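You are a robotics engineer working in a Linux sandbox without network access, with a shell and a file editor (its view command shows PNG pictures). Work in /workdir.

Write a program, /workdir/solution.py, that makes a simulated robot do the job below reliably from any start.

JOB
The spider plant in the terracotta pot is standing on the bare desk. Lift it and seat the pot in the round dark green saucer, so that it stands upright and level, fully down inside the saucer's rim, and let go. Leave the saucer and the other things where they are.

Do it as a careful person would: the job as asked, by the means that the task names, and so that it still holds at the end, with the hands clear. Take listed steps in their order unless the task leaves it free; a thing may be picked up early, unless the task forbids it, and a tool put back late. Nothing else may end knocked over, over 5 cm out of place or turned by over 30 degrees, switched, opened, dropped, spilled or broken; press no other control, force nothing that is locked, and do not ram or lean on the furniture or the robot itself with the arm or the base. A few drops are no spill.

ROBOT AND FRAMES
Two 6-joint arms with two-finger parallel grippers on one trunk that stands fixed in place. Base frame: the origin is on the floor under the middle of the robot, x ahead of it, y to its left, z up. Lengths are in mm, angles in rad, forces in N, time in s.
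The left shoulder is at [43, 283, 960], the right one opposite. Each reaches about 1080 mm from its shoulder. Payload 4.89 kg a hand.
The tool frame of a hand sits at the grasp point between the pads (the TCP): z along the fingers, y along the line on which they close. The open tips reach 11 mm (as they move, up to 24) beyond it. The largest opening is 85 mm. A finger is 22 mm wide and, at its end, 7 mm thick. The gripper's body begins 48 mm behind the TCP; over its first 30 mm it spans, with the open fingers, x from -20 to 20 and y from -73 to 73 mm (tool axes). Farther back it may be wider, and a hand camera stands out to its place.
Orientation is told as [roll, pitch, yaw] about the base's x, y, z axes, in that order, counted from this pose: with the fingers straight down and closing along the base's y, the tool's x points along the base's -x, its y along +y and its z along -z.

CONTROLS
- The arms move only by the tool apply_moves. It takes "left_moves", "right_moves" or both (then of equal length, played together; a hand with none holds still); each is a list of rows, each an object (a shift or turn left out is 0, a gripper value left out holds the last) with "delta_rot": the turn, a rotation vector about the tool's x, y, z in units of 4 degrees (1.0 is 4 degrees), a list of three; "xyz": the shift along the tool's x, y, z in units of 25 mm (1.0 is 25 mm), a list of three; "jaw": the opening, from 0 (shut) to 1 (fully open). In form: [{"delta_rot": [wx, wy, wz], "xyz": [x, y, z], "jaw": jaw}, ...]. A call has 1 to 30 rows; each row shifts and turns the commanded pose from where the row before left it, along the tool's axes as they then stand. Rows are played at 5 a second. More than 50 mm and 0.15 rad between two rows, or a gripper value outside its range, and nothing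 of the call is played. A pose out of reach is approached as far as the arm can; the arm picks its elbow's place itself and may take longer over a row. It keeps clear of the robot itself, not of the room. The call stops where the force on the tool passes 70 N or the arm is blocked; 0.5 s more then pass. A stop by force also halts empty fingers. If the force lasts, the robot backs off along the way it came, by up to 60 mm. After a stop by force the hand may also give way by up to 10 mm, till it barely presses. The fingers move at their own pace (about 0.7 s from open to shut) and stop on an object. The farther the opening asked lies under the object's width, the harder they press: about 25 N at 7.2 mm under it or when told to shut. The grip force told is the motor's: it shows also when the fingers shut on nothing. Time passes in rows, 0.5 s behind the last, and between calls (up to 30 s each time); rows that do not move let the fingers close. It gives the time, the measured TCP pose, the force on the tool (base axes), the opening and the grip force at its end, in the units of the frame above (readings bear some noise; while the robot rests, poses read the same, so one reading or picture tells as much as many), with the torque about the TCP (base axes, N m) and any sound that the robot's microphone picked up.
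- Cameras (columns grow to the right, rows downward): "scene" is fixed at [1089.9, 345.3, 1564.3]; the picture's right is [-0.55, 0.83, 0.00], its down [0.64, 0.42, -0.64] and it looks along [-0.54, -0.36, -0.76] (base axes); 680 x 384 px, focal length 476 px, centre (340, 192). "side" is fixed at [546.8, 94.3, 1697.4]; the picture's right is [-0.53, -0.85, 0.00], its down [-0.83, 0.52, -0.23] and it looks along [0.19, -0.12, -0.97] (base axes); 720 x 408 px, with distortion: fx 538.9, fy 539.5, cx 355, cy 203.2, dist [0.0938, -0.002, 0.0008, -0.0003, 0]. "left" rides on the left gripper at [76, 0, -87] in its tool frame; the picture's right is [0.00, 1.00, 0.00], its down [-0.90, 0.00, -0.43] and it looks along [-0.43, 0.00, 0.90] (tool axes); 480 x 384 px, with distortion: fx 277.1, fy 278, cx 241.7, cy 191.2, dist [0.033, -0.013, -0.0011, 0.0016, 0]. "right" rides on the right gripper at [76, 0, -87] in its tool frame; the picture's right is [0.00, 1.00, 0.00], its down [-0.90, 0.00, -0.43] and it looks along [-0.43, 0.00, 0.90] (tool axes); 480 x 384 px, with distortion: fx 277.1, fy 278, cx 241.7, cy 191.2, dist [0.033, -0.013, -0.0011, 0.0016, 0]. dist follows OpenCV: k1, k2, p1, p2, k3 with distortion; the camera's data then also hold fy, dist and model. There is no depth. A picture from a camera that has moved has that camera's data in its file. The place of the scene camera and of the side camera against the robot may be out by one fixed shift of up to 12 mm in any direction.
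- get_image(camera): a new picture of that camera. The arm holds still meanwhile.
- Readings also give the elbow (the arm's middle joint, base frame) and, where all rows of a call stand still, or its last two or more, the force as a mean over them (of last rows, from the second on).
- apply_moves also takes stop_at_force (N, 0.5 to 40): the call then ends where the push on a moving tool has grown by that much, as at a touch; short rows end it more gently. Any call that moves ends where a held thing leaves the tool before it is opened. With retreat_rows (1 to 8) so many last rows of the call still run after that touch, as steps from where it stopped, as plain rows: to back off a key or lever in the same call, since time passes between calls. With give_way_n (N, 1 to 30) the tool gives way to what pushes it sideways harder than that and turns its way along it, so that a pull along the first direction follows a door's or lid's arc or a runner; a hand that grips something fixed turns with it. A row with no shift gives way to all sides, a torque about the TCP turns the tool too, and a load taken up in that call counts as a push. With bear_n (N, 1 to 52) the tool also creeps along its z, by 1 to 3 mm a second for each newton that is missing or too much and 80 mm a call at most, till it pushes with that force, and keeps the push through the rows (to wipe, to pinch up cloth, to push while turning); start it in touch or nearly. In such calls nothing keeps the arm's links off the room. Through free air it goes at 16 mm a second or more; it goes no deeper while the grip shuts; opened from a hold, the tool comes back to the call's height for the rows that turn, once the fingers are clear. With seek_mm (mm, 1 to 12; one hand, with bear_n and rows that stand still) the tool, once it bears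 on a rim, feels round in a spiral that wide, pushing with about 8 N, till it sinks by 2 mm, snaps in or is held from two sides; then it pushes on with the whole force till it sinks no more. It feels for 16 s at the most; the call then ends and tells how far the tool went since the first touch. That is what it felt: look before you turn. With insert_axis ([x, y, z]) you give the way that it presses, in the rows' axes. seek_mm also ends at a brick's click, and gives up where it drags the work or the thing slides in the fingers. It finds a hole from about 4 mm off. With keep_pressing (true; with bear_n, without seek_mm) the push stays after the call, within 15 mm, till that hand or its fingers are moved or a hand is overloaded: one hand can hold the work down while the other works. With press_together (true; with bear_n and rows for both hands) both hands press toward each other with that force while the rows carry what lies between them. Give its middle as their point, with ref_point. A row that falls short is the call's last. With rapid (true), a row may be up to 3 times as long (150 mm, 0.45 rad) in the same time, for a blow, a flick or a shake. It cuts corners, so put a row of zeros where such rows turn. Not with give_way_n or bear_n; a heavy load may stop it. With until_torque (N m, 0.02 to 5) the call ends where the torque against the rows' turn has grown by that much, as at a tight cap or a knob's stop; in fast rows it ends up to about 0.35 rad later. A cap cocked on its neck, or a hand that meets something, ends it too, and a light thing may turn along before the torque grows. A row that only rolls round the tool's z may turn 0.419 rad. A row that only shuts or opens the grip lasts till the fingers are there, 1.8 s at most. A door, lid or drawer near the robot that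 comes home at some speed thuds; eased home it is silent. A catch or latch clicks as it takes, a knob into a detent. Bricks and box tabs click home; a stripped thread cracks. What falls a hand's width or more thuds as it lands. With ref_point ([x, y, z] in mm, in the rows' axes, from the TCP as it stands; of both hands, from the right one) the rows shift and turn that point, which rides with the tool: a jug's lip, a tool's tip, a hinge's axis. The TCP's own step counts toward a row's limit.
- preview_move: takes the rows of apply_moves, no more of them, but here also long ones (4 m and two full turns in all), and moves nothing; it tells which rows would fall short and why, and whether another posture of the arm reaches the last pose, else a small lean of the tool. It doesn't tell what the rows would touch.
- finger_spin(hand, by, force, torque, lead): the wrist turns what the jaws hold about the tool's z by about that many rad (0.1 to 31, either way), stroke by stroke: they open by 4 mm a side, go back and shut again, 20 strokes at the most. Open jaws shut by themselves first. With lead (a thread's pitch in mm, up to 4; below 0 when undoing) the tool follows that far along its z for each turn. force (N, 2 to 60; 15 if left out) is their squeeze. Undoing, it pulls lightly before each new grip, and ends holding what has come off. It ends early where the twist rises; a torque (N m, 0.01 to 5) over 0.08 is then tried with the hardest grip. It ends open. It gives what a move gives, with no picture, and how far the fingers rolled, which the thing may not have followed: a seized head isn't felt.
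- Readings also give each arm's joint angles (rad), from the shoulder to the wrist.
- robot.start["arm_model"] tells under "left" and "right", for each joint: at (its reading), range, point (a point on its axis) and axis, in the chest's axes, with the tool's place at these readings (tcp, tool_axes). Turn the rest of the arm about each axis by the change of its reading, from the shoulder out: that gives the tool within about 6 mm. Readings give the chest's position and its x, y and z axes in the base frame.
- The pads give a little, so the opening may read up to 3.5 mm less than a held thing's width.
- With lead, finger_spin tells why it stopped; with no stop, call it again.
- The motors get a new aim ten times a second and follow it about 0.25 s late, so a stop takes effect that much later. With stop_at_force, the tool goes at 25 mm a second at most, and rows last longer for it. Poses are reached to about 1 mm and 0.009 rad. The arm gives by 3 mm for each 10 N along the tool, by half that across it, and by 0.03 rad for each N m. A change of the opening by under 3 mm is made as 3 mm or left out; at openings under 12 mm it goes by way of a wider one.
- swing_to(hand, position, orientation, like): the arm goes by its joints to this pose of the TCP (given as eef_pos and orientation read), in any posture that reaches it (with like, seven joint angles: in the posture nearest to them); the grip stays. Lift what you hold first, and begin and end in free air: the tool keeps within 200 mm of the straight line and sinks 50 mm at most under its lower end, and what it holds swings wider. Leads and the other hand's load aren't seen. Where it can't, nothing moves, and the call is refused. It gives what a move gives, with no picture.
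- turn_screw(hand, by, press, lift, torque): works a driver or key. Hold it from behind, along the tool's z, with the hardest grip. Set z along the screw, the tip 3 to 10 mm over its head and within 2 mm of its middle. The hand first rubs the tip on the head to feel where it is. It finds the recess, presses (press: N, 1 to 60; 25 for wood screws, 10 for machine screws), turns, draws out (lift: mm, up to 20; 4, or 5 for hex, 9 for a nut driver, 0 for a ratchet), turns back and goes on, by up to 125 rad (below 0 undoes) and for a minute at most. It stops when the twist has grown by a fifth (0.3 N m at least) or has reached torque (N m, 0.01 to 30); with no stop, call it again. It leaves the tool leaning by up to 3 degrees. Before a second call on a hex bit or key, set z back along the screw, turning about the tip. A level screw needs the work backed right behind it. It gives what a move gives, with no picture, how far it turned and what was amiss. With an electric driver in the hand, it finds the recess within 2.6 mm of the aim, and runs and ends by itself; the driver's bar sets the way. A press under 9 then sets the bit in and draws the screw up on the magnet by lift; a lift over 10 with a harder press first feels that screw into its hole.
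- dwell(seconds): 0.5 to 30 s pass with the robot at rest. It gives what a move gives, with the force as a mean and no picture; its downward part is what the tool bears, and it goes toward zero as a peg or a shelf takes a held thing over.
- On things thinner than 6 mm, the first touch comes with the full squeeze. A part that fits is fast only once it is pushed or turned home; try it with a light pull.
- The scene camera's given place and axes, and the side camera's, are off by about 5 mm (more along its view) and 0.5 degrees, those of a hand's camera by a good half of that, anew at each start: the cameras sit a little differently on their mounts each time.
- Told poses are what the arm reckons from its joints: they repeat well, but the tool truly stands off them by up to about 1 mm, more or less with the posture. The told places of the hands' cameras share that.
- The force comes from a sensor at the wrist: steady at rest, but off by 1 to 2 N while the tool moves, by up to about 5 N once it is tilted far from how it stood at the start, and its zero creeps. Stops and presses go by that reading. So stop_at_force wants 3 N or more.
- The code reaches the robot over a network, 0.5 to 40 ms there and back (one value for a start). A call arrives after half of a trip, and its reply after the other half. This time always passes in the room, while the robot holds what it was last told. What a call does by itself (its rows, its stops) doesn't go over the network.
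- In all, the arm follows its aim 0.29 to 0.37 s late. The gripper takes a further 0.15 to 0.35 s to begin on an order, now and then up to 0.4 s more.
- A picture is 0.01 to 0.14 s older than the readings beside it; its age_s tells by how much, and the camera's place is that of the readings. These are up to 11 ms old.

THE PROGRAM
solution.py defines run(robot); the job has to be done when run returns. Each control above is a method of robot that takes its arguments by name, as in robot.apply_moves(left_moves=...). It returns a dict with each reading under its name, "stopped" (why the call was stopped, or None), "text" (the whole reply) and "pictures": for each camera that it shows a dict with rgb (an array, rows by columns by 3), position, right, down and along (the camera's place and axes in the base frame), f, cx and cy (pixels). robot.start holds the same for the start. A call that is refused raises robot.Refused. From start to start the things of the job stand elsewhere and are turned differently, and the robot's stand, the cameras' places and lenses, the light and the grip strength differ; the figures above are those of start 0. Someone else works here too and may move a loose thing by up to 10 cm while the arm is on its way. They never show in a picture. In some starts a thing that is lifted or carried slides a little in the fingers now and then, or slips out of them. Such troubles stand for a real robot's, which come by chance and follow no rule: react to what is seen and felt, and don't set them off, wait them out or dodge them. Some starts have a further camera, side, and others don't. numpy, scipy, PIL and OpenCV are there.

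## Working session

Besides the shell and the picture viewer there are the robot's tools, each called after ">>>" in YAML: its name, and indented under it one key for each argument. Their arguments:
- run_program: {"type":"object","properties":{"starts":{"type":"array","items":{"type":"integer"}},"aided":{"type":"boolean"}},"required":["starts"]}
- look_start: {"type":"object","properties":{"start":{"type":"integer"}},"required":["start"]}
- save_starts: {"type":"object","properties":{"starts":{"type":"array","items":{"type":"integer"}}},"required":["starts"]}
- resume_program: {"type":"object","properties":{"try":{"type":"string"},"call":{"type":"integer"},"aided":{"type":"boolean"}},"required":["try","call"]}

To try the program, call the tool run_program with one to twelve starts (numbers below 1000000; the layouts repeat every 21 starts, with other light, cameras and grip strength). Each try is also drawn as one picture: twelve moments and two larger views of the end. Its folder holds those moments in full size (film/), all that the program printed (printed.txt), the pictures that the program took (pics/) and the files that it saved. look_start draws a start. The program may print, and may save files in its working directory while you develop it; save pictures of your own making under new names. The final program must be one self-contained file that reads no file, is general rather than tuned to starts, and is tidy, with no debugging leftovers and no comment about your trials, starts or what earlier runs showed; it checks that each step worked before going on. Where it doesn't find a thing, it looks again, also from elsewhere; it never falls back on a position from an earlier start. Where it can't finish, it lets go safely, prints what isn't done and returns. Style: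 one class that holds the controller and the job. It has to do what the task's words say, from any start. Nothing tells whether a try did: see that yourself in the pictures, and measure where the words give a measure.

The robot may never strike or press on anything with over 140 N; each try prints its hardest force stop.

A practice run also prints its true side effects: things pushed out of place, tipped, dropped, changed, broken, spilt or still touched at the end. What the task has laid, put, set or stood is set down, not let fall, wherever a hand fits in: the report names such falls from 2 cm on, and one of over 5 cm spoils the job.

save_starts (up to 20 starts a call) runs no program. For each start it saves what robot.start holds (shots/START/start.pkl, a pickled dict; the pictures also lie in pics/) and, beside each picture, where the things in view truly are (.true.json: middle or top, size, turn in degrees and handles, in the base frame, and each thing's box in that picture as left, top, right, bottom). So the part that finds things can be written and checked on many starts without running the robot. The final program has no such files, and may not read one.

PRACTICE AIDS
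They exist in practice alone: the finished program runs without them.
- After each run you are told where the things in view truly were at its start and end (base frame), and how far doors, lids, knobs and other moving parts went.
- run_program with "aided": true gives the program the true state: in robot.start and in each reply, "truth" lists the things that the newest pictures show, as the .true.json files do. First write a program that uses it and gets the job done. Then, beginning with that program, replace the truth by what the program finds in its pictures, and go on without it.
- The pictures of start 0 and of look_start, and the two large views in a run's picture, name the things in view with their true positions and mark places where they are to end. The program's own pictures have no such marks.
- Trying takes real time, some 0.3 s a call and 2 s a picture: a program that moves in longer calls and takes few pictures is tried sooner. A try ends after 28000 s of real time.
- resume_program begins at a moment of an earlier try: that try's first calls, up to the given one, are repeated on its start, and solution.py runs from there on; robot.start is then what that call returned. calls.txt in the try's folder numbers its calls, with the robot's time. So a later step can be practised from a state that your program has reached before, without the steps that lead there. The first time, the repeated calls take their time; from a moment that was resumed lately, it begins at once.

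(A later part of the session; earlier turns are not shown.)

>>> run_program:
  starts: [34,36,39,40,21,22,23,24]
  aided: true

```text
start 34: the program ran to its end; ended at 233 s after 192 calls; force stops 0; side effects: saucer was pushed out of place; picture: runs/014_start34/film.png
truly, at the start (base frame, mm): spider plant middle [800.0, 271.0, 846.0], turned -16.0 degrees; saucer top [799.0, -309.0, 754.0], turned 88.0 degrees; spider plant leaf seven middle [690.0, 222.0, 958.0], turned to 0.3 degrees (shut -50.0, open 12.0); spider plant leaf eight middle [740.0, 200.0, 971.0], turned to 0.4 degrees (shut -50.0, open 12.0); spider plant leaf nine middle [753.0, 200.0, 985.0], turned to 0.3 degrees (shut -50.0, open 12.0); spider plant leaf one middle [603.0, 115.0, 942.0], turned to 0.1 degrees (shut -50.0, open 12.0); spider plant leaf ten middle [815.0, 272.0, 1021.0], turned to 0.2 degrees (shut -50.0, open 12.0); spider plant leaf twenty-one middle [779.0, 304.0, 938.0], turned to 0.2 degrees (shut -50.0, open 12.0); spider plant leaf eleven middle [822.0, 298.0, 1016.0], turned to 0.2 degrees (shut -50.0, open 12.0); spider plant leaf nineteen middle [797.0, 282.0, 949.0], turned to 0.2 degrees (shut -50.0, open 12.0); spider plant leaf six middle [649.0, 145.0, 881.0], turned to 0.2 degrees (shut -50.0, open 12.0); spider plant leaf five middle [629.0, 139.0, 878.0], turned to 0.2 degrees (shut -50.0, open 12.0); long dead leaf middle [709.0, 178.0, 853.0], turned -16.0 degrees; spider plant leaf four middle [642.0, 144.0, 876.0], turned to 0.3 degrees (shut -50.0, open 12.0); spider plant leaf two middle [627.0, 115.0, 883.0], turned to 0.3 degrees (shut -50.0, open 12.0); spider plant leaf three middle [681.0, 133.0, 887.0], turned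 to 0.3 degrees (shut -50.0, open 12.0)
truly, at the end (base frame, mm): spider plant middle [692.0, -542.0, 850.0], turned 6.0 degrees; spider plant leaf nine middle [675.0, -626.0, 989.0], turned to -0.0 degrees (shut -50.0, open 12.0); spider plant leaf eight middle [663.0, -631.0, 976.0], turned to 0.1 degrees (shut -50.0, open 12.0); spider plant leaf eleven middle [702.0, -509.0, 1021.0], turned to -0.1 degrees (shut -50.0, open 12.0); spider plant leaf ten middle [705.0, -536.0, 1025.0], turned to -0.0 degrees (shut -50.0, open 12.0); spider plant leaf seven middle [608.0, -630.0, 963.0], turned to -0.0 degrees (shut -50.0, open 12.0); spider plant leaf twelve middle [764.0, -570.0, 991.0], turned to -0.1 degrees (shut -50.0, open 12.0); spider plant leaf one middle [568.0, -761.0, 947.0], turned to -0.2 degrees (shut -50.0, open 12.0); spider plant leaf thirteen middle [754.0, -546.0, 973.0], turned to -0.0 degrees (shut -50.0, open 12.0); spider plant leaf fifteen middle [793.0, -633.0, 934.0], turned to 0.0 degrees (shut -50.0, open 12.0); thin dead leaf middle [732.0, -644.0, 875.0], turned 6.0 degrees; long dead leaf middle [643.0, -663.0, 858.0], turned 6.0 degrees; spider plant leaf nineteen middle [685.0, -533.0, 954.0], turned to -0.0 degrees (shut -50.0, open 12.0); spider plant leaf three middle [632.0, -715.0, 892.0], turned to -0.0 degrees (shut -50.0, open 12.0); spider plant leaf twenty-one middle [660.0, -520.0, 943.0], turned to -0.1 degrees (shut -50.0, open 12.0); spider plant leaf sixteen middle [751.0, -680.0, 890.0], turned to -0.0 degrees (shut -50.0, open 12.0)
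truly, parts that move: spider plant leaf seven turns from -50 (shut) to 12 (open) degrees: 0.3 at the start, -0 to 0.3 on the way, -0 at the end; spider plant leaf eight turns from -50 (shut) to 12 (open) degrees: 0.4 at the start, 0.1 to 0.4 on the way, 0.1 at the end; spider plant leaf nine turns from -50 (shut) to 12 (open) degrees: 0.3 at the start, 0 to 0.3 on the way, -0 at the end; spider plant leaf one turns from -50 (shut) to 12 (open) degrees: 0.1 at the start, -0.2 to 0.1 on the way, -0.2 at the end; spider plant leaf ten turns from -50 (shut) to 12 (open) degrees: 0.2 at the start, -0 to 0.2 on the way, -0 at the end; spider plant leaf twenty-one turns from -50 (shut) to 12 (open) degrees: 0.2 at the start, -0.1 to 0.2 on the way, -0.1 at the end; spider plant leaf eleven turns from -50 (shut) to 12 (open) degrees: 0.2 at the start, -0.1 to 0.2 on the way, -0.1 at the end; spider plant leaf nineteen turns from -50 (shut) to 12 (open) degrees: 0.2 at the start, 0 to 0.2 on the way, -0 at the end
Attempt 1: the saucer is out of this hold's reach.
The pot sits in the saucer.

start 36: the program ran to its end; ended at 120 s after 100 calls; force stops 0; side effects: none; picture: runs/014_start36/film.png
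truly, at the start (base frame, mm): spider plant middle [843.0, 238.0, 846.0], turned -53.0 degrees; saucer top [848.0, -444.0, 754.0], turned -95.0 degrees; spider plant leaf one middle [592.0, 229.0, 942.0], turned to 0.1 degrees (shut -50.0, open 12.0); spider plant leaf nine middle [763.0, 209.0, 985.0], turned to 0.2 degrees (shut -50.0, open 12.0); spider plant leaf eight middle [753.0, 216.0, 971.0], turned to 0.4 degrees (shut -50.0, open 12.0); spider plant leaf two middle [611.0, 215.0, 883.0], turned to 0.3 degrees (shut -50.0, open 12.0); spider plant leaf three middle [665.0, 198.0, 887.0], turned to 0.3 degrees (shut -50.0, open 12.0); long dead leaf middle [714.0, 217.0, 853.0], turned -53.0 degrees; spider plant leaf seven middle [724.0, 264.0, 958.0], turned to 0.2 degrees (shut -50.0, open 12.0); spider plant leaf six middle [647.0, 226.0, 881.0], turned to 0.2 degrees (shut -50.0, open 12.0); spider plant leaf five middle [626.0, 233.0, 878.0], turned to 0.2 degrees (shut -50.0, open 12.0); spider plant leaf four middle [640.0, 229.0, 876.0], turned to 0.3 degrees (shut -50.0, open 12.0); thin dead leaf middle [777.0, 151.0, 871.0], turned -53.0 degrees; withered leaf end middle [711.0, 188.0, 868.0], turned to -0.0 degrees (shut -60.0, open 60.0); spider plant leaf seventeen middle [750.0, 100.0, 882.0], turned to -0.6 degrees (shut -50.0, open 12.0); spider plant leaf sixteen middle [757.0, 116.0, 886.0], turned to 0.3 degrees (shut -50.0, open 12.0)
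truly, at the end (base frame, mm): spider plant middle [843.0, -444.0, 850.0], turned -62.0 degrees; spider plant leaf twelve middle [844.0, -521.0, 991.0], turned to -0.1 degrees (shut -50.0, open 12.0); spider plant leaf thirteen middle [863.0, -503.0, 973.0], turned to -0.0 degrees (shut -50.0, open 12.0); spider plant leaf seven middle [730.0, -399.0, 963.0], turned to -0.0 degrees (shut -50.0, open 12.0); spider plant leaf ten middle [854.0, -454.0, 1025.0], turned to -0.0 degrees (shut -50.0, open 12.0); spider plant leaf fifteen middle [796.0, -571.0, 934.0], turned to 0.0 degrees (shut -50.0, open 12.0); spider plant leaf eleven middle [877.0, -440.0, 1021.0], turned to -0.1 degrees (shut -50.0, open 12.0); spider plant leaf fourteen middle [875.0, -503.0, 951.0], turned to -0.0 degrees (shut -50.0, open 12.0); spider plant leaf nine middle [759.0, -460.0, 989.0], turned to 0.0 degrees (shut -50.0, open 12.0); spider plant leaf eight middle [750.0, -451.0, 976.0], turned to 0.1 degrees (shut -50.0, open 12.0); spider plant leaf twenty-one middle [852.0, -406.0, 943.0], turned to -0.1 degrees (shut -50.0, open 12.0); spider plant leaf nineteen middle [848.0, -434.0, 954.0], turned to -0.0 degrees (shut -50.0, open 12.0); spider plant leaf eighteen middle [749.0, -573.0, 896.0], turned to -0.0 degrees (shut -50.0, open 12.0); spider plant leaf twenty middle [869.0, -439.0, 942.0], turned to -0.1 degrees (shut -50.0, open 12.0); thin dead leaf middle [763.0, -520.0, 875.0], turned -62.0 degrees; spider plant leaf one middle [594.0, -412.0, 947.0], turned to -0.1 degrees (shut -50.0, open 12.0)
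truly, parts that move: spider plant leaf one turns from -50 (shut) to 12 (open) degrees: 0.1 at the start, -0.1 to 0.1 on the way, -0.1 at the end; spider plant leaf nine turns from -50 (shut) to 12 (open) degrees: 0.2 at the start, 0 to 0.2 on the way, 0 at the end; spider plant leaf eight turns from -50 (shut) to 12 (open) degrees: 0.4 at the start, 0.1 to 0.4 on the way, 0.1 at the end; spider plant leaf two turns from -50 (shut) to 12 (open) degrees: 0.3 at the start, 0.3 to 0.3 on the way, 0.3 at the end; spider plant leaf three turns from -50 (shut) to 12 (open) degrees: 0.3 at the start, 0.3 to 0.3 on the way, 0.3 at the end; spider plant leaf seven turns from -50 (shut) to 12 (open) degrees: 0.2 at the start, 0 to 0.2 on the way, -0 at the end; spider plant leaf six turns from -50 (shut) to 12 (open) degrees: 0.2 at the start, -0.1 to 0.2 on the way, -0.1 at the end; spider plant leaf five turns from -50 (shut) to 12 (open) degrees: 0.2 at the start, -0.1 to 0.2 on the way, -0.1 at the end
The pot sits in the saucer.

start 39: the program ran to its end; ended at 109 s after 88 calls; force stops 0; side effects: none; picture: runs/014_start39/film.png
truly, at the start (base frame, mm): spider plant middle [809.0, 362.0, 846.0], turned -2.0 degrees; saucer top [804.0, -36.0, 754.0], turned 84.0 degrees; spider plant leaf seven middle [714.0, 287.0, 958.0], turned to 0.3 degrees (shut -50.0, open 12.0); spider plant leaf eleven middle [824.0, 394.0, 1016.0], turned to 0.2 degrees (shut -50.0, open 12.0); spider plant leaf ten middle [824.0, 367.0, 1021.0], turned to 0.2 degrees (shut -50.0, open 12.0); spider plant leaf twenty-one middle [781.0, 389.0, 938.0], turned to 0.2 degrees (shut -50.0, open 12.0); spider plant leaf nine middle [781.0, 282.0, 985.0],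 turned to 0.3 degrees (shut -50.0, open 12.0); spider plant leaf eight middle [768.0, 278.0, 971.0], turned to 0.4 degrees (shut -50.0, open 12.0); spider plant leaf nineteen middle [803.0, 372.0, 949.0], turned to 0.2 degrees (shut -50.0, open 12.0); spider plant leaf one middle [656.0, 163.0, 942.0], turned to 0.1 degrees (shut -50.0, open 12.0); spider plant leaf twenty middle [818.0, 388.0, 938.0], turned to 0.2 degrees (shut -50.0, open 12.0); spider plant leaf two middle [678.0, 169.0, 883.0], turned to 0.3 degrees (shut -50.0, open 12.0); spider plant leaf thirteen middle [870.0, 350.0, 969.0], turned to 0.2 degrees (shut -50.0, open 12.0); spider plant leaf twelve middle [876.0, 324.0, 987.0], turned to 0.2 degrees (shut -50.0, open 12.0); long dead leaf middle [743.0, 250.0, 853.0], turned -2.0 degrees; spider plant leaf fourteen middle [876.0, 360.0, 947.0], turned to 0.2 degrees (shut -50.0, open 12.0)
truly, at the end (base frame, mm): spider plant middle [808.0, -38.0, 850.0], turned -2.0 degrees; saucer top [804.0, -36.0, 754.0], turned 84.0 degrees; spider plant leaf eleven middle [822.0, -7.0, 1021.0], turned to -0.1 degrees (shut -50.0, open 12.0); spider plant leaf nine middle [780.0, -119.0, 989.0], turned to 0.0 degrees (shut -50.0, open 12.0); spider plant leaf eight middle [767.0, -122.0, 976.0], turned to 0.1 degrees (shut -50.0, open 12.0); spider plant leaf ten middle [822.0, -34.0, 1025.0], turned to -0.0 degrees (shut -50.0, open 12.0); spider plant leaf seven middle [713.0, -113.0, 963.0], turned to -0.0 degrees (shut -50.0, open 12.0); spider plant leaf one middle [656.0, -238.0, 947.0], turned to -0.1 degrees (shut -50.0, open 12.0); spider plant leaf twelve middle [875.0, -76.0, 991.0], turned to -0.1 degrees (shut -50.0, open 12.0); spider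 plant leaf fifteen middle [895.0, -142.0, 934.0], turned to 0.0 degrees (shut -50.0, open 12.0); thin dead leaf middle [834.0, -145.0, 875.0], turned -2.0 degrees; spider plant leaf twenty middle [817.0, -13.0, 942.0], turned to -0.1 degrees (shut -50.0, open 12.0); spider plant leaf twenty-one middle [779.0, -11.0, 943.0], turned to -0.1 degrees (shut -50.0, open 12.0); spider plant leaf nineteen middle [802.0, -28.0, 954.0], turned to -0.0 degrees (shut -50.0, open 12.0); long dead leaf middle [743.0, -151.0, 858.0], turned -2.0 degrees; spider plant leaf sixteen middle [848.0, -183.0, 890.0], turned to -0.0 degrees (shut -50.0, open 12.0)
truly, parts that move: spider plant leaf seven turns from -50 (shut) to 12 (open) degrees: 0.3 at the start, -0 to 0.3 on the way, -0 at the end; spider plant leaf eleven turns from -50 (shut) to 12 (open) degrees: 0.2 at the start, -0.1 to 0.2 on the way, -0.1 at the end; spider plant leaf ten turns from -50 (shut) to 12 (open) degrees: 0.2 at the start, -0 to 0.2 on the way, -0 at the end; spider plant leaf twenty-one turns from -50 (shut) to 12 (open) degrees: 0.2 at the start, -0.1 to 0.2 on the way, -0.1 at the end; spider plant leaf nine turns from -50 (shut) to 12 (open) degrees: 0.3 at the start, 0 to 0.3 on the way, 0 at the end; spider plant leaf eight turns from -50 (shut) to 12 (open) degrees: 0.4 at the start, 0.1 to 0.4 on the way, 0.1 at the end; spider plant leaf nineteen turns from -50 (shut) to 12 (open) degrees: 0.2 at the start, 0 to 0.2 on the way, -0 at the end; spider plant leaf one turns from -50 (shut) to 12 (open) degrees: 0.1 at the start, -0.1 to 0.1 on the way, -0.1 at the end
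The pot sits in the saucer.

start 40: the program ran to its end; ended at 106 s after 89 calls; force stops 0; side effects: none; picture: runs/014_start40/film.png
truly, at the start (base frame, mm): spider plant middle [739.0, 206.0, 846.0], turned -10.0 degrees; saucer top [737.0, -359.0, 754.0], turned -70.0 degrees; spider plant leaf eleven middle [758.0, 236.0, 1016.0], turned to 0.2 degrees (shut -50.0, open 12.0); spider plant leaf ten middle [754.0, 209.0, 1021.0], turned to 0.2 degrees (shut -50.0, open 12.0); spider plant leaf twenty-one middle [715.0, 237.0, 938.0], turned to 0.2 degrees (shut -50.0, open 12.0); spider plant leaf nineteen middle [735.0, 217.0, 949.0], turned to 0.2 degrees (shut -50.0, open 12.0); spider plant leaf twenty middle [752.0, 231.0, 938.0], turned to 0.2 degrees (shut -50.0, open 12.0); spider plant leaf nine middle [701.0, 130.0, 985.0], turned to 0.3 degrees (shut -50.0, open 12.0); spider plant leaf seven middle [635.0, 145.0, 958.0], turned to 0.3 degrees (shut -50.0, open 12.0); spider plant leaf eight middle [688.0, 129.0, 971.0], turned to 0.4 degrees (shut -50.0, open 12.0); spider plant leaf thirteen middle [799.0, 186.0, 969.0], turned to 0.2 degrees (shut -50.0, open 12.0); spider plant leaf twelve middle [801.0, 160.0, 987.0], turned to 0.1 degrees (shut -50.0, open 12.0); spider plant leaf fourteen middle [806.0, 196.0, 947.0], turned to 0.2 degrees (shut -50.0, open 12.0); long dead leaf middle [660.0, 103.0, 853.0], turned -10.0 degrees; thin dead leaf middle [751.0, 97.0, 871.0], turned -10.0 degrees; spider plant leaf fifteen middle [812.0, 92.0, 930.0], turned to 0.3 degrees (shut -50.0, open 12.0)
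truly, at the end (base frame, mm): spider plant middle [733.0, -361.0, 850.0], turned -8.0 degrees; saucer top [736.0, -359.0, 754.0], turned -69.0 degrees; spider plant leaf nine middle [696.0, -438.0, 989.0], turned to 0.0 degrees (shut -50.0, open 12.0); spider plant leaf eleven middle [750.0, -331.0, 1021.0], turned to -0.1 degrees (shut -50.0, open 12.0); spider plant leaf eight middle [684.0, -440.0, 976.0], turned to 0.1 degrees (shut -50.0, open 12.0); spider plant leaf ten middle [747.0, -358.0, 1025.0], turned to -0.0 degrees (shut -50.0, open 12.0); spider plant leaf seven middle [630.0, -426.0, 963.0], turned to 0.0 degrees (shut -50.0, open 12.0); spider plant leaf one middle [560.0, -544.0, 947.0], turned to -0.1 degrees (shut -50.0, open 12.0); spider plant leaf twelve middle [796.0, -406.0, 991.0], turned to -0.1 degrees (shut -50.0, open 12.0); spider plant leaf fifteen middle [809.0, -474.0, 934.0], turned to 0.0 degrees (shut -50.0, open 12.0); thin dead leaf middle [747.0, -470.0, 875.0], turned -8.0 degrees; spider plant leaf twenty middle [744.0, -337.0, 942.0], turned to -0.1 degrees (shut -50.0, open 12.0); long dead leaf middle [656.0, -467.0, 858.0], turned -8.0 degrees; spider plant leaf twenty-one middle [707.0, -332.0, 943.0], turned to -0.1 degrees (shut -50.0, open 12.0); spider plant leaf three middle [634.0, -515.0, 893.0], turned to -0.5 degrees (shut -50.0, open 12.0); spider plant leaf nineteen middle [728.0, -351.0, 954.0], turned to -0.0 degrees (shut -50.0, open 12.0)
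truly, parts that move: spider plant leaf eleven turns from -50 (shut) to 12 (open) degrees: 0.2 at the start, -0.1 to 0.2 on the way, -0.1 at the end; spider plant leaf ten turns from -50 (shut) to 12 (open) degrees: 0.2 at the start, -0 to 0.2 on the way, -0 at the end; spider plant leaf twenty-one turns from -50 (shut) to 12 (open) degrees: 0.2 at the start, -0.1 to 0.2 on the way, -0.1 at the end; spider plant leaf nineteen turns from -50 (shut) to 12 (open) degrees: 0.2 at the start, 0 to 0.2 on the way, -0 at the end; spider plant leaf twenty turns from -50 (shut) to 12 (open) degrees: 0.2 at the start, -0.1 to 0.2 on the way, -0.1 at the end; spider plant leaf nine turns from -50 (shut) to 12 (open) degrees: 0.3 at the start, 0 to 0.3 on the way, 0 at the end; spider plant leaf seven turns from -50 (shut) to 12 (open) degrees: 0.3 at the start, 0 to 0.3 on the way, 0 at the end; spider plant leaf eight turns from -50 (shut) to 12 (open) degrees: 0.4 at the start, 0.1 to 0.4 on the way, 0.1 at the end
The pot sits in the saucer.

start 21: the program ran to its end; ended at 106 s after 82 calls; force stops 0; side effects: none; picture: runs/014_start21/film.png
truly, at the start (base frame, mm): spider plant middle [851.0, 199.0, 846.0], turned -90.0 degrees; saucer top [803.0, -44.0, 754.0], turned -21.0 degrees; spider plant leaf one middle [646.0, 344.0, 942.0], turned to 0.1 degrees (shut -50.0, open 12.0); spider plant leaf two middle [653.0, 322.0, 883.0], turned to 0.3 degrees (shut -50.0, open 12.0); spider plant leaf nine middle [770.0, 225.0, 985.0], turned to 0.2 degrees (shut -50.0, open 12.0); spider plant leaf three middle [685.0, 276.0, 887.0], turned to 0.3 degrees (shut -50.0, open 12.0); spider plant leaf eight middle [766.0, 237.0, 971.0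], turned to 0.4 degrees (shut -50.0, open 12.0); long dead leaf middle [736.0, 260.0, 853.0], turned -90.0 degrees; spider plant leaf six middle [688.0, 309.0, 881.0], turned to 0.2 degrees (shut -50.0, open 12.0); spider plant leaf five middle [676.0, 327.0, 878.0], turned to 0.2 degrees (shut -50.0, open 12.0); spider plant leaf four middle [684.0, 316.0, 876.0], turned to 0.3 degrees (shut -50.0, open 12.0); spider plant leaf seven middle [773.0, 292.0, 958.0], turned to 0.3 degrees (shut -50.0, open 12.0); spider plant leaf seventeen middle [694.0, 146.0, 881.0], turned to 0.3 degrees (shut -50.0, open 12.0); spider plant leaf sixteen middle [708.0, 154.0, 886.0], turned to 0.3 degrees (shut -50.0, open 12.0); thin dead leaf middle [746.0, 170.0, 871.0], turned -90.0 degrees; spider plant leaf eighteen middle [708.0, 129.0, 891.0], turned to 0.3 degrees (shut -50.0, open 12.0)
truly, at the end (base frame, mm): spider plant middle [800.0, -50.0, 850.0], turned -89.0 degrees; saucer top [803.0, -44.0, 754.0], turned -21.0 degrees; spider plant leaf twelve middle [767.0, -119.0, 991.0], turned to -0.1 degrees (shut -50.0, open 12.0); spider plant leaf thirteen middle [792.0, -112.0, 973.0], turned to -0.0 degrees (shut -50.0, open 12.0); spider plant leaf ten middle [806.0, -64.0, 1025.0], turned to -0.0 degrees (shut -50.0, open 12.0); spider plant leaf eleven middle [833.0, -63.0, 1021.0], turned to -0.1 degrees (shut -50.0, open 12.0); spider plant leaf fourteen middle [803.0, -117.0, 951.0], turned to -0.0 degrees (shut -50.0, open 12.0); spider plant leaf seven middle [720.0, 41.0, 963.0], turned to -0.0 degrees (shut -50.0, open 12.0); spider plant leaf fifteen middle [702.0, -143.0, 934.0], turned to 0.0 degrees (shut -50.0, open 12.0); spider plant leaf nine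 middle [719.0, -26.0, 989.0], turned to 0.0 degrees (shut -50.0, open 12.0); spider plant leaf eight middle [715.0, -14.0, 976.0], turned to 0.1 degrees (shut -50.0, open 12.0); spider plant leaf twenty-one middle [826.0, -20.0, 943.0], turned to -0.1 degrees (shut -50.0, open 12.0); spider plant leaf nineteen middle [810.0, -44.0, 954.0], turned to -0.0 degrees (shut -50.0, open 12.0); spider plant leaf twenty middle [826.0, -57.0, 942.0], turned to -0.1 degrees (shut -50.0, open 12.0); spider plant leaf eighteen middle [659.0, -123.0, 895.0], turned to -0.0 degrees (shut -50.0, open 12.0); thin dead leaf middle [696.0, -82.0, 875.0], turned -89.0 degrees
truly, parts that move: spider plant leaf one turns from -50 (shut) to 12 (open) degrees: 0.1 at the start, 0.1 to 0.1 on the way, 0.1 at the end; spider plant leaf two turns from -50 (shut) to 12 (open) degrees: 0.3 at the start, 0.3 to 0.3 on the way, 0.3 at the end; spider plant leaf nine turns from -50 (shut) to 12 (open) degrees: 0.2 at the start, 0 to 0.2 on the way, 0 at the end; spider plant leaf three turns from -50 (shut) to 12 (open) degrees: 0.3 at the start, 0.3 to 0.3 on the way, 0.3 at the end; spider plant leaf eight turns from -50 (shut) to 12 (open) degrees: 0.4 at the start, 0.1 to 0.4 on the way, 0.1 at the end; spider plant leaf six turns from -50 (shut) to 12 (open) degrees: 0.2 at the start, 0.2 to 0.2 on the way, 0.2 at the end; spider plant leaf five turns from -50 (shut) to 12 (open) degrees: 0.2 at the start, 0.2 to 0.2 on the way, 0.2 at the end; spider plant leaf four turns from -50 (shut) to 12 (open) degrees: 0.3 at the start, 0.3 to 0.3 on the way, 0.3 at the end
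The pot sits in the saucer.

start 22: the program ran to its end; ended at 104 s after 84 calls; force stops 0; side effects: none; picture: runs/014_start22/film.png
truly, at the start (base frame, mm): spider plant middle [801.0, 249.0, 846.0], turned -90.0 degrees; saucer top [722.0, -45.0, 754.0], turned -98.0 degrees; spider plant leaf one middle [596.0, 394.0, 942.0], turned to 0.1 degrees (shut -50.0, open 12.0); spider plant leaf two middle [603.0, 372.0, 883.0], turned to 0.3 degrees (shut -50.0, open 12.0); spider plant leaf three middle [635.0, 326.0, 887.0], turned to 0.3 degrees (shut -50.0, open 12.0); spider plant leaf five middle [626.0, 377.0, 878.0], turned to 0.2 degrees (shut -50.0, open 12.0); spider plant leaf six middle [638.0, 359.0, 881.0], turned to 0.2 degrees (shut -50.0, open 12.0); spider plant leaf eight middle [716.0, 287.0, 971.0], turned to 0.4 degrees (shut -50.0, open 12.0); spider plant leaf seven middle [723.0, 342.0, 958.0], turned to 0.3 degrees (shut -50.0, open 12.0); spider plant leaf nine middle [720.0, 275.0, 985.0], turned to 0.2 degrees (shut -50.0, open 12.0); spider plant leaf four middle [634.0, 366.0, 876.0], turned to 0.3 degrees (shut -50.0, open 12.0); long dead leaf middle [686.0, 310.0, 853.0], turned -90.0 degrees; withered leaf end middle [666.0, 289.0, 868.0], turned to -0.0 degrees (shut -60.0, open 60.0); thin dead leaf middle [696.0, 220.0, 871.0], turned -90.0 degrees; spider plant leaf sixteen middle [658.0, 204.0, 886.0], turned to 0.3 degrees (shut -50.0, open 12.0); spider plant leaf seventeen middle [644.0, 196.0, 881.0], turned to 0.3 degrees (shut -50.0, open 12.0)
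truly, at the end (base frame, mm): spider plant middle [722.0, -46.0, 850.0], turned -89.0 degrees; saucer top [723.0, -45.0, 754.0], turned -98.0 degrees; spider plant leaf twelve middle [687.0, -115.0, 991.0], turned to -0.1 degrees (shut -50.0, open 12.0); spider plant leaf thirteen middle [713.0, -108.0, 973.0], turned to -0.0 degrees (shut -50.0, open 12.0); spider plant leaf ten middle [727.0, -60.0, 1025.0], turned to -0.0 degrees (shut -50.0, open 12.0); spider plant leaf eleven middle [754.0, -59.0, 1021.0], turned to -0.1 degrees (shut -50.0, open 12.0); spider plant leaf seven middle [642.0, 45.0, 963.0], turned to -0.0 degrees (shut -50.0, open 12.0); spider plant leaf fourteen middle [724.0, -114.0, 951.0], turned to -0.0 degrees (shut -50.0, open 12.0); spider plant leaf fifteen middle [622.0, -138.0, 934.0], turned to 0.0 degrees (shut -50.0, open 12.0); spider plant leaf nine middle [640.0, -22.0, 989.0], turned to 0.0 degrees (shut -50.0, open 12.0); spider plant leaf eight middle [636.0, -10.0, 976.0], turned to 0.1 degrees (shut -50.0, open 12.0); spider plant leaf twenty-one middle [747.0, -17.0, 943.0], turned to -0.1 degrees (shut -50.0, open 12.0); spider plant leaf nineteen middle [731.0, -40.0, 954.0], turned to -0.0 degrees (shut -50.0, open 12.0); spider plant leaf twenty middle [748.0, -54.0, 942.0], turned to -0.1 degrees (shut -50.0, open 12.0); spider plant leaf eighteen middle [579.0, -118.0, 896.0], turned to -0.0 degrees (shut -50.0, open 12.0); thin dead leaf middle [617.0, -77.0, 875.0], turned -89.0 degrees
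truly, parts that move: spider plant leaf one turns from -50 (shut) to 12 (open) degrees: 0.1 at the start, 0.1 to 0.1 on the way, 0.1 at the end; spider plant leaf two turns from -50 (shut) to 12 (open) degrees: 0.3 at the start, 0.3 to 0.3 on the way, 0.3 at the end; spider plant leaf three turns from -50 (shut) to 12 (open) degrees: 0.3 at the start, 0.3 to 0.3 on the way, 0.3 at the end; spider plant leaf five turns from -50 (shut) to 12 (open) degrees: 0.2 at the start, 0.2 to 0.2 on the way, 0.2 at the end; spider plant leaf six turns from -50 (shut) to 12 (open) degrees: 0.2 at the start, 0.2 to 0.2 on the way, 0.2 at the end; spider plant leaf eight turns from -50 (shut) to 12 (open) degrees: 0.4 at the start, 0.1 to 0.4 on the way, 0.1 at the end; spider plant leaf seven turns from -50 (shut) to 12 (open) degrees: 0.3 at the start, 0 to 0.3 on the way, -0 at the end; spider plant leaf nine turns from -50 (shut) to 12 (open) degrees: 0.2 at the start, 0 to 0.2 on the way, 0 at the end
The pot sits in the saucer.

start 23: the program ran to its end; ended at 111 s after 86 calls; force stops 0; side effects: none; picture: runs/014_start23/film.png
truly, at the start (base frame, mm): spider plant middle [809.0, 209.0, 846.0], turned -79.0 degrees; saucer top [824.0, -78.0, 754.0], turned -17.0 degrees; spider plant leaf one middle [581.0, 313.0, 942.0], turned to 0.1 degrees (shut -50.0, open 12.0); spider plant leaf nine middle [724.0, 218.0, 985.0], turned to 0.2 degrees (shut -50.0, open 12.0); spider plant leaf eight middle [719.0, 230.0, 971.0], turned to 0.4 degrees (shut -50.0, open 12.0); spider plant leaf seven middle [715.0, 285.0, 958.0], turned to 0.3 degrees (shut -50.0, open 12.0); spider plant leaf two middle [591.0, 292.0, 883.0], turned to 0.3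 degrees (shut -50.0, open 12.0); spider plant leaf three middle [632.0, 253.0, 887.0], turned to 0.3 degrees (shut -50.0, open 12.0); long dead leaf middle [685.0, 247.0, 853.0], turned -79.0 degrees; spider plant leaf six middle [629.0, 286.0, 881.0], turned to 0.2 degrees (shut -50.0, open 12.0); spider plant leaf five middle [614.0, 301.0, 878.0], turned to 0.2 degrees (shut -50.0, open 12.0); spider plant leaf four middle [624.0, 292.0, 876.0], turned to 0.3 degrees (shut -50.0, open 12.0); withered leaf end middle [669.0, 223.0, 868.0], turned to -0.0 degrees (shut -60.0, open 60.0); thin dead leaf middle [711.0, 160.0, 871.0], turned -79.0 degrees; spider plant leaf sixteen middle [677.0, 138.0, 886.0], turned to 0.3 degrees (shut -50.0, open 12.0); spider plant leaf seventeen middle [664.0, 127.0, 881.0], turned to 0.3 degrees (shut -50.0, open 12.0)
truly, at the end (base frame, mm): spider plant middle [822.0, -77.0, 850.0], turned -80.0 degrees; spider plant leaf twelve middle [800.0, -151.0, 991.0], turned to -0.1 degrees (shut -50.0, open 12.0); spider plant leaf thirteen middle [824.0, -139.0, 973.0], turned to -0.0 degrees (shut -50.0, open 12.0); spider plant leaf ten middle [830.0, -90.0, 1025.0], turned to -0.0 degrees (shut -50.0, open 12.0); spider plant leaf eleven middle [856.0, -84.0, 1021.0], turned to -0.1 degrees (shut -50.0, open 12.0); spider plant leaf fourteen middle [835.0, -143.0, 951.0], turned to -0.0 degrees (shut -50.0, open 12.0); spider plant leaf seven middle [728.0, 0.0, 963.0], turned to -0.0 degrees (shut -50.0, open 12.0); spider plant leaf fifteen middle [740.0, -185.0, 934.0], turned to 0.0 degrees (shut -50.0, open 12.0); spider plant leaf nine middle [737.0, -67.0, 989.0], turned to 0.0 degrees (shut -50.0, open 12.0); spider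 plant leaf eight middle [732.0, -55.0, 976.0], turned to 0.1 degrees (shut -50.0, open 12.0); spider plant leaf twenty-one middle [842.0, -43.0, 943.0], turned to -0.1 degrees (shut -50.0, open 12.0); spider plant leaf nineteen middle [830.0, -69.0, 954.0], turned to -0.0 degrees (shut -50.0, open 12.0); spider plant leaf twenty middle [849.0, -80.0, 942.0], turned to -0.1 degrees (shut -50.0, open 12.0); spider plant leaf eighteen middle [694.0, -172.0, 895.0], turned to -0.0 degrees (shut -50.0, open 12.0); thin dead leaf middle [724.0, -125.0, 875.0], turned -80.0 degrees; spider plant leaf one middle [594.0, 29.0, 947.0], turned to -0.1 degrees (shut -50.0, open 12.0)
truly, parts that move: spider plant leaf one turns from -50 (shut) to 12 (open) degrees: 0.1 at the start, -0.1 to 0.1 on the way, -0.1 at the end; spider plant leaf nine turns from -50 (shut) to 12 (open) degrees: 0.2 at the start, 0 to 0.2 on the way, 0 at the end; spider plant leaf eight turns from -50 (shut) to 12 (open) degrees: 0.4 at the start, 0.1 to 0.4 on the way, 0.1 at the end; spider plant leaf seven turns from -50 (shut) to 12 (open) degrees: 0.3 at the start, 0 to 0.3 on the way, -0 at the end; spider plant leaf two turns from -50 (shut) to 12 (open) degrees: 0.3 at the start, 0.3 to 0.3 on the way, 0.3 at the end; spider plant leaf three turns from -50 (shut) to 12 (open) degrees: 0.3 at the start, 0.3 to 0.3 on the way, 0.3 at the end; spider plant leaf six turns from -50 (shut) to 12 (open) degrees: 0.2 at the start, 0.2 to 0.2 on the way, 0.2 at the end; spider plant leaf five turns from -50 (shut) to 12 (open) degrees: 0.2 at the start, 0.2 to 0.2 on the way, 0.2 at the end
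The pot sits in the saucer.

start 24: the program ran to its end; ended at 110 s after 88 calls; force stops 0; side effects: none; picture: runs/014_start24/film.png
truly, at the start (base frame, mm): spider plant middle [845.0, 272.0, 846.0], turned -98.0 degrees; saucer top [818.0, -55.0, 754.0], turned 18.0 degrees; spider plant leaf nine middle [768.0, 308.0, 985.0], turned to 0.2 degrees (shut -50.0, open 12.0); spider plant leaf eight middle [766.0, 321.0, 971.0], turned to 0.4 degrees (shut -50.0, open 12.0); spider plant leaf seven middle [779.0, 374.0, 958.0], turned to 0.3 degrees (shut -50.0, open 12.0); long dead leaf middle [739.0, 348.0, 853.0], turned -98.0 degrees; spider plant leaf three middle [691.0, 370.0, 887.0], turned to 0.3 degrees (shut -50.0, open 12.0); spider plant leaf one middle [661.0, 443.0, 942.0], turned to 0.1 degrees (shut -50.0, open 12.0); thin dead leaf middle [737.0, 257.0, 871.0], turned -98.0 degrees; spider plant leaf six middle [698.0, 402.0, 881.0], turned to 0.2 degrees (shut -50.0, open 12.0); withered leaf end middle [716.0, 330.0, 868.0], turned to -0.0 degrees (shut -60.0, open 60.0); spider plant leaf four middle [695.0, 409.0, 876.0], turned to 0.3 degrees (shut -50.0, open 12.0); spider plant leaf ten middle [849.0, 258.0, 1021.0], turned to 0.1 degrees (shut -50.0, open 12.0); spider plant leaf five middle [688.0, 422.0, 878.0], turned to 0.2 degrees (shut -50.0, open 12.0); spider plant leaf two middle [665.0, 420.0, 883.0], turned to 0.3 degrees (shut -50.0, open 12.0); spider plant leaf twelve middle [801.0, 209.0, 987.0], turned to 0.2 degrees (shut -50.0, open 12.0)
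truly, at the end (base frame, mm): spider plant middle [816.0, -58.0, 850.0], turned -97.0 degrees; spider plant leaf twelve middle [772.0, -122.0, 991.0], turned to -0.1 degrees (shut -50.0, open 12.0); spider plant leaf ten middle [819.0, -73.0, 1025.0], turned to -0.0 degrees (shut -50.0, open 12.0); spider plant leaf seven middle [750.0, 43.0, 963.0], turned to -0.0 degrees (shut -50.0, open 12.0); spider plant leaf thirteen middle [798.0, -118.0, 973.0], turned to -0.0 degrees (shut -50.0, open 12.0); spider plant leaf eleven middle [846.0, -75.0, 1021.0], turned to -0.1 degrees (shut -50.0, open 12.0); spider plant leaf fourteen middle [809.0, -125.0, 951.0], turned to -0.0 degrees (shut -50.0, open 12.0); spider plant leaf nine middle [738.0, -23.0, 989.0], turned to 0.0 degrees (shut -50.0, open 12.0); spider plant leaf eight middle [736.0, -10.0, 976.0], turned to 0.1 degrees (shut -50.0, open 12.0); spider plant leaf fifteen middle [705.0, -136.0, 934.0], turned to 0.0 degrees (shut -50.0, open 12.0); spider plant leaf twenty-one middle [845.0, -32.0, 943.0], turned to -0.1 degrees (shut -50.0, open 12.0); spider plant leaf nineteen middle [826.0, -53.0, 954.0], turned to -0.0 degrees (shut -50.0, open 12.0); spider plant leaf twenty middle [841.0, -69.0, 942.0], turned to -0.1 degrees (shut -50.0, open 12.0); spider plant leaf one middle [631.0, 112.0, 947.0], turned to -0.2 degrees (shut -50.0, open 12.0); long dead leaf middle [709.0, 17.0, 858.0], turned -97.0 degrees; spider plant leaf six middle [668.0, 71.0, 886.0], turned to -0.1 degrees (shut -50.0, open 12.0)
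truly, parts that move: spider plant leaf nine turns from -50 (shut) to 12 (open) degrees: 0.2 at the start, 0 to 0.2 on the way, 0 at the end; spider plant leaf eight turns from -50 (shut) to 12 (open) degrees: 0.4 at the start, 0.1 to 0.4 on the way, 0.1 at the end; spider plant leaf seven turns from -50 (shut) to 12 (open) degrees: 0.3 at the start, 0 to 0.3 on the way, -0 at the end; spider plant leaf three turns from -50 (shut) to 12 (open) degrees: 0.3 at the start, 0 to 0.3 on the way, 0 at the end; spider plant leaf one turns from -50 (shut) to 12 (open) degrees: 0.1 at the start, -0.2 to 0.1 on the way, -0.2 at the end; spider plant leaf six turns from -50 (shut) to 12 (open) degrees: 0.2 at the start, -0.1 to 0.2 on the way, -0.1 at the end; withered leaf end turns from -60 (shut) to 60 (open) degrees: -0 at the start, -0 to -0 on the way, 0 at the end; spider plant leaf four turns from -50 (shut) to 12 (open) degrees: 0.3 at the start, 0 to 0.3 on the way, 0 at the end
The pot sits in the saucer.
```

```bash
cd /workdir; grep -v nudge runs/014_start34/log.txt | cut -c1-150 | awk '$1<135' | head -60
```

```text
7 locate pot 1 [807.2 266.7 750. ] 0.94 true [800.0, 271.0, 846.0] (750.0, 0, 74.0)
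7 locate pot 1 [801.4 254.5 750. ] 0.98 true [800.0, 271.0, 846.0] (750.0, 0, 74.0)
14 locate pot 1 [799.7 271.7 750. ] 1.1 true [800.0, 271.0, 846.0] (750.0, 0, 74.0)
14 turn 74.0 0.52
14 locate saucer 1 [ 809.2 -307.3  750. ] 0.95 true [799.0, -309.0, 754.0] 
14 locate saucer 1 [ 799.8 -321.   750. ] 0.96 true [799.0, -309.0, 754.0] 
20 locate saucer 1 [ 802.8 -312.2  750. ] 0.95 true [799.0, -309.0, 760.0] 
20 plan 7.4 sw15 | az74 [25, 15, 85, 0, 75] cl43 | az253 [25, 0, 0, -90, 75] cl20
31 locate pot 2 [800.6 268.8 750. ] 2.04 true [800.0, 271.0, 846.0] (750.0, 0, 74.0)
44 locate pot 2 [799.8 273.4 750. ] 1.06 true [800.0, 271.0, 846.0] (750.0, 0, 74.0)
48 locate pot 2 [798.8 274.3 750. ] 0.88 true [800.0, 271.0, 846.0] (750.0, 0, 74.0)
60 locate pot 2 [799.7 273.5 750. ] 0.81 true [801.0, 272.0, 846.0] (750.0, 0, 74.0)
62 bear [800.  273.5 758.6] t74 d [-1.7  1.1  4. ] push [37.2 36.4] load 27.5 net 1 T [1.4, 0.6] w [85.7, 0.0]
63 bear [800.4 273.7 784. ] t74 d [0.2 0.3 1.3] push [36.5 35.9] load 26.6 net 1 T [1.3, 0.7] w [85.7, 0.0]
64 bear [799.8 273.7 784.3] t74 d [0.  0.3 1.1] push [35.6 35. ] load 26.4 net 1 T [1.3, 0.6] w [85.7, 0.0]
64 height [800.7 274.1 784.3] 0.77 belief [799.8 273.7 784.3] true [802.0, 272.0, 880.0] (782.0, 1, 74.0)
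64 swing 15.0 0.9
66 bear [800.2 218.7 784.1] t75 d [-0.5  0.  -1.7] push [36.7 35.9] load 25.8 net 1 T [1.3, 0.9] w [85.7, 0.0]
68 bear [800.7 163.6 784.1] t77 d [-0.   0.  -1.4] push [34.6 33. ] load 26.5 net 2 T [1.3, 0.9] w [85.7, 0.0]
69 bear [801.  108.4 783.6] t78 d [ 0.1 -0.2 -2.1] push [35. 35.] load 25.9 net 2 T [1.4, 0.8] w [85.7, 0.0]
71 bear [801.5  53.5 784. ] t80 d [ 0.9  0.  -3.5] push [36.6 34.8] load 25.9 net 2 T [1.3, 0.9] w [85.7, 0.0]
73 bear [801.4  -2.3 783.2] t81 d [ 0.9 -0.2 -2. ] push [34.5 33.1] load 26.2 net 2 T [1.1, 0.9] w [85.7, 0.0]
74 bear [801.9 -57.1 783.6] t82 d [ 1.6 -0.5 -3. ] push [37.3 35.8] load 26.0 net 2 T [1.0, 0.8] w [85.7, 0.0]
76 bear [ 802.2 -112.4  784.2] t84 d [ 1.6 -0.3 -2. ] push [34.9 34. ] load 26.7 net 1 T [0.9, 0.8] w [85.7, 0.0]
77 bear [ 802.  -112.2  783.8] t84 d [ 1.4 -0.2 -1.2] push [36.2 35. ] load 27.1 net 1 T [0.9, 0.8] w [85.7, 0.0]
77 height [ 804.6 -115.3  784.8] 0.59 belief [ 802.  -112.2  783.8] true [805.0, -115.0, 878.0] (774.0, 4, 83.0)
77 locate saucer 2 [ 801.7 -309.4  750. ] 0.29 true [799.0, -309.0, 754.0] 
77 swing 0.0 0.0
79 bear [ 804.5 -164.   786. ] t84 d [-0.   0.1 -0.3] push [37.  34.7] load 25.9 net 2 T [1.0, 0.8] w [85.7, 0.0]
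81 bear [ 803.9 -213.   784.8] t84 d [ 0.9  0.1 -2.2] push [37.5 34.7] load 26.1 net 3 T [0.9, 0.8] w [85.7, 0.0]
83 bear [ 803.4 -262.2  784.4] t84 d [ 0.5  0.1 -2. ] push [37.3 35.9] load 25.9 net 2 T [0.9, 0.8] w [85.7, 0.0]
84 bear [ 802.3 -311.1  783.7] t84 d [ 0.6 -0.1 -1.3] push [36.1 35.3] load 24.9 net 1 T [0.9, 0.8] w [85.7, 0.0]
85 bear [ 802.4 -311.2  783.6] t84 d [ 0.5 -0.1 -1.3] push [35.9 35.3] load 25.0 net 1 T [0.9, 0.9] w [85.7, 0.0]
85 height [ 804.1 -314.2  783.6] 0.63 belief [ 802.4 -311.2  783.6] true [803.0, -311.0, 877.0] (772.0, 4, 83.0)
85 locate saucer 2 [ 748.9 -427.6  750. ] 0.25 true [747.0, -424.0, 754.0] 
85 locate saucer 1 [ 755.7 -421.5  750. ] 0.24 true [747.0, -424.0, 754.0] 
85 locate saucer 1 [ 749.6 -433.5  750. ] 0.17 true [747.0, -424.0, 754.0] 
85 swing 0.0 0.0
87 bear [ 802.8 -310.5  784.6] t84 d [-0.8  0.7  1.7] push [36.1 35.9] load 26.1 net 1 T [0.9, 0.8] w [85.7, 0.0]
88 bear [ 802.3 -310.5  784. ] t84 d [-0.2 -0.   0.3] push [36.2 36.3] load 26.3 net 0 T [0.8, 0.8] w [85.7, 0.0]
88 height [ 802.2 -311.   784. ] 0.72 belief [ 802.3 -310.5  784. ] true [801.0, -308.0, 877.0] (773.0, 4, 83.0)
88 locate saucer 2 [ 749.  -427.3  750. ] 0.28 true [747.0, -424.0, 754.0] 
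88 swing 0.0 0.8
89 bear [ 784.  -349.8  783.3] t84 d [ 0.3  0.2 -0.9] push [35.9 33.6] load 26.1 net 2 T [0.9, 0.8] w [85.7, 0.0]
91 bear [ 767.1 -388.6  783.9] t84 d [ 1.   0.3 -0.7] push [38.  36.8] load 26.0 net 1 T [0.9, 0.8] w [85.7, 0.0]
92 bear [ 748.7 -427.5  784.4] t84 d [ 0.5  0.2 -0.6] push [37.7 35.9] load 25.0 net 2 T [0.8, 0.9] w [85.7, 0.0]
93 bear [ 749.  -427.8  784.2] t84 d [ 0.7  0.2 -0.8] push [37.2 35. ] load 25.2 net 2 T [0.8, 0.9] w [85.7, 0.0]
93 height [ 749.3 -428.3  784.2] 0.72 belief [ 749.  -427.8  784.2] true [748.0, -424.0, 877.0] (772.0, 4, 83.0)
93 locate saucer 2 [ 696.7 -541.1  750. ] 0.28 true [694.0, -538.0, 754.0] 
93 swing 0.0 64.1
93 TROUBLE the saucer is out of this hold's reach
93 swing 0.0 0.0
95 bear [ 734.8 -385.3  783.8] t84 d [-1.7  0.3  1. ] push [35.2 35. ] load 26.0 net 0 T [0.9, 0.9] w [85.7, 0.0]
97 bear [ 721.5 -342.4  784.3] t84 d [-0.9 -0.1 -0.3] push [36.5 36.2] load 25.4 net 0 T [0.9, 0.9] w [85.7, 0.0]
98 bear [ 722.1 -342.2  784.1] t84 d [-0.6 -0.2 -0.5] push [36.9 36.9] load 25.2 net 1 T [1.0, 0.9] w [85.7, 0.0]
98 bear [ 721.8 -342.1  774. ] t84 d [-0.3  0.   1.1] push [36.1 35. ] load 25.2 net 2 T [0.9, 0.9] w [85.7, 0.0]
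99 bear [ 721.8 -342.2  771.3] t84 d [ 0.4  0.2 -0.7] push [36.5 36.4] load 25.0 net 1 T [0.9, 0.9] w [85.7, 0.0]
100 bear [ 721.8 -342.1  767.6] t84 d [-0.2  0.1  0.7] push [36.  35.9] load 25.7 net 1 T [0.9, 0.8] w [85.7, 0.0]
101 bear [ 722.1 -341.9  764.8] t84 d [-0.3 -0.2 -0.1] push [36.9 35.6] load 25.9 net 2 T [0.9, 0.8] w [85.7, 0.0]
102 bear [ 722.1 -342.5  761.9] t84 d [-0.1  0.  -0.1] push [36.  34.9] load 25.2 net 1 T [0.9, 0.9] w [85.7, 0.0]
```

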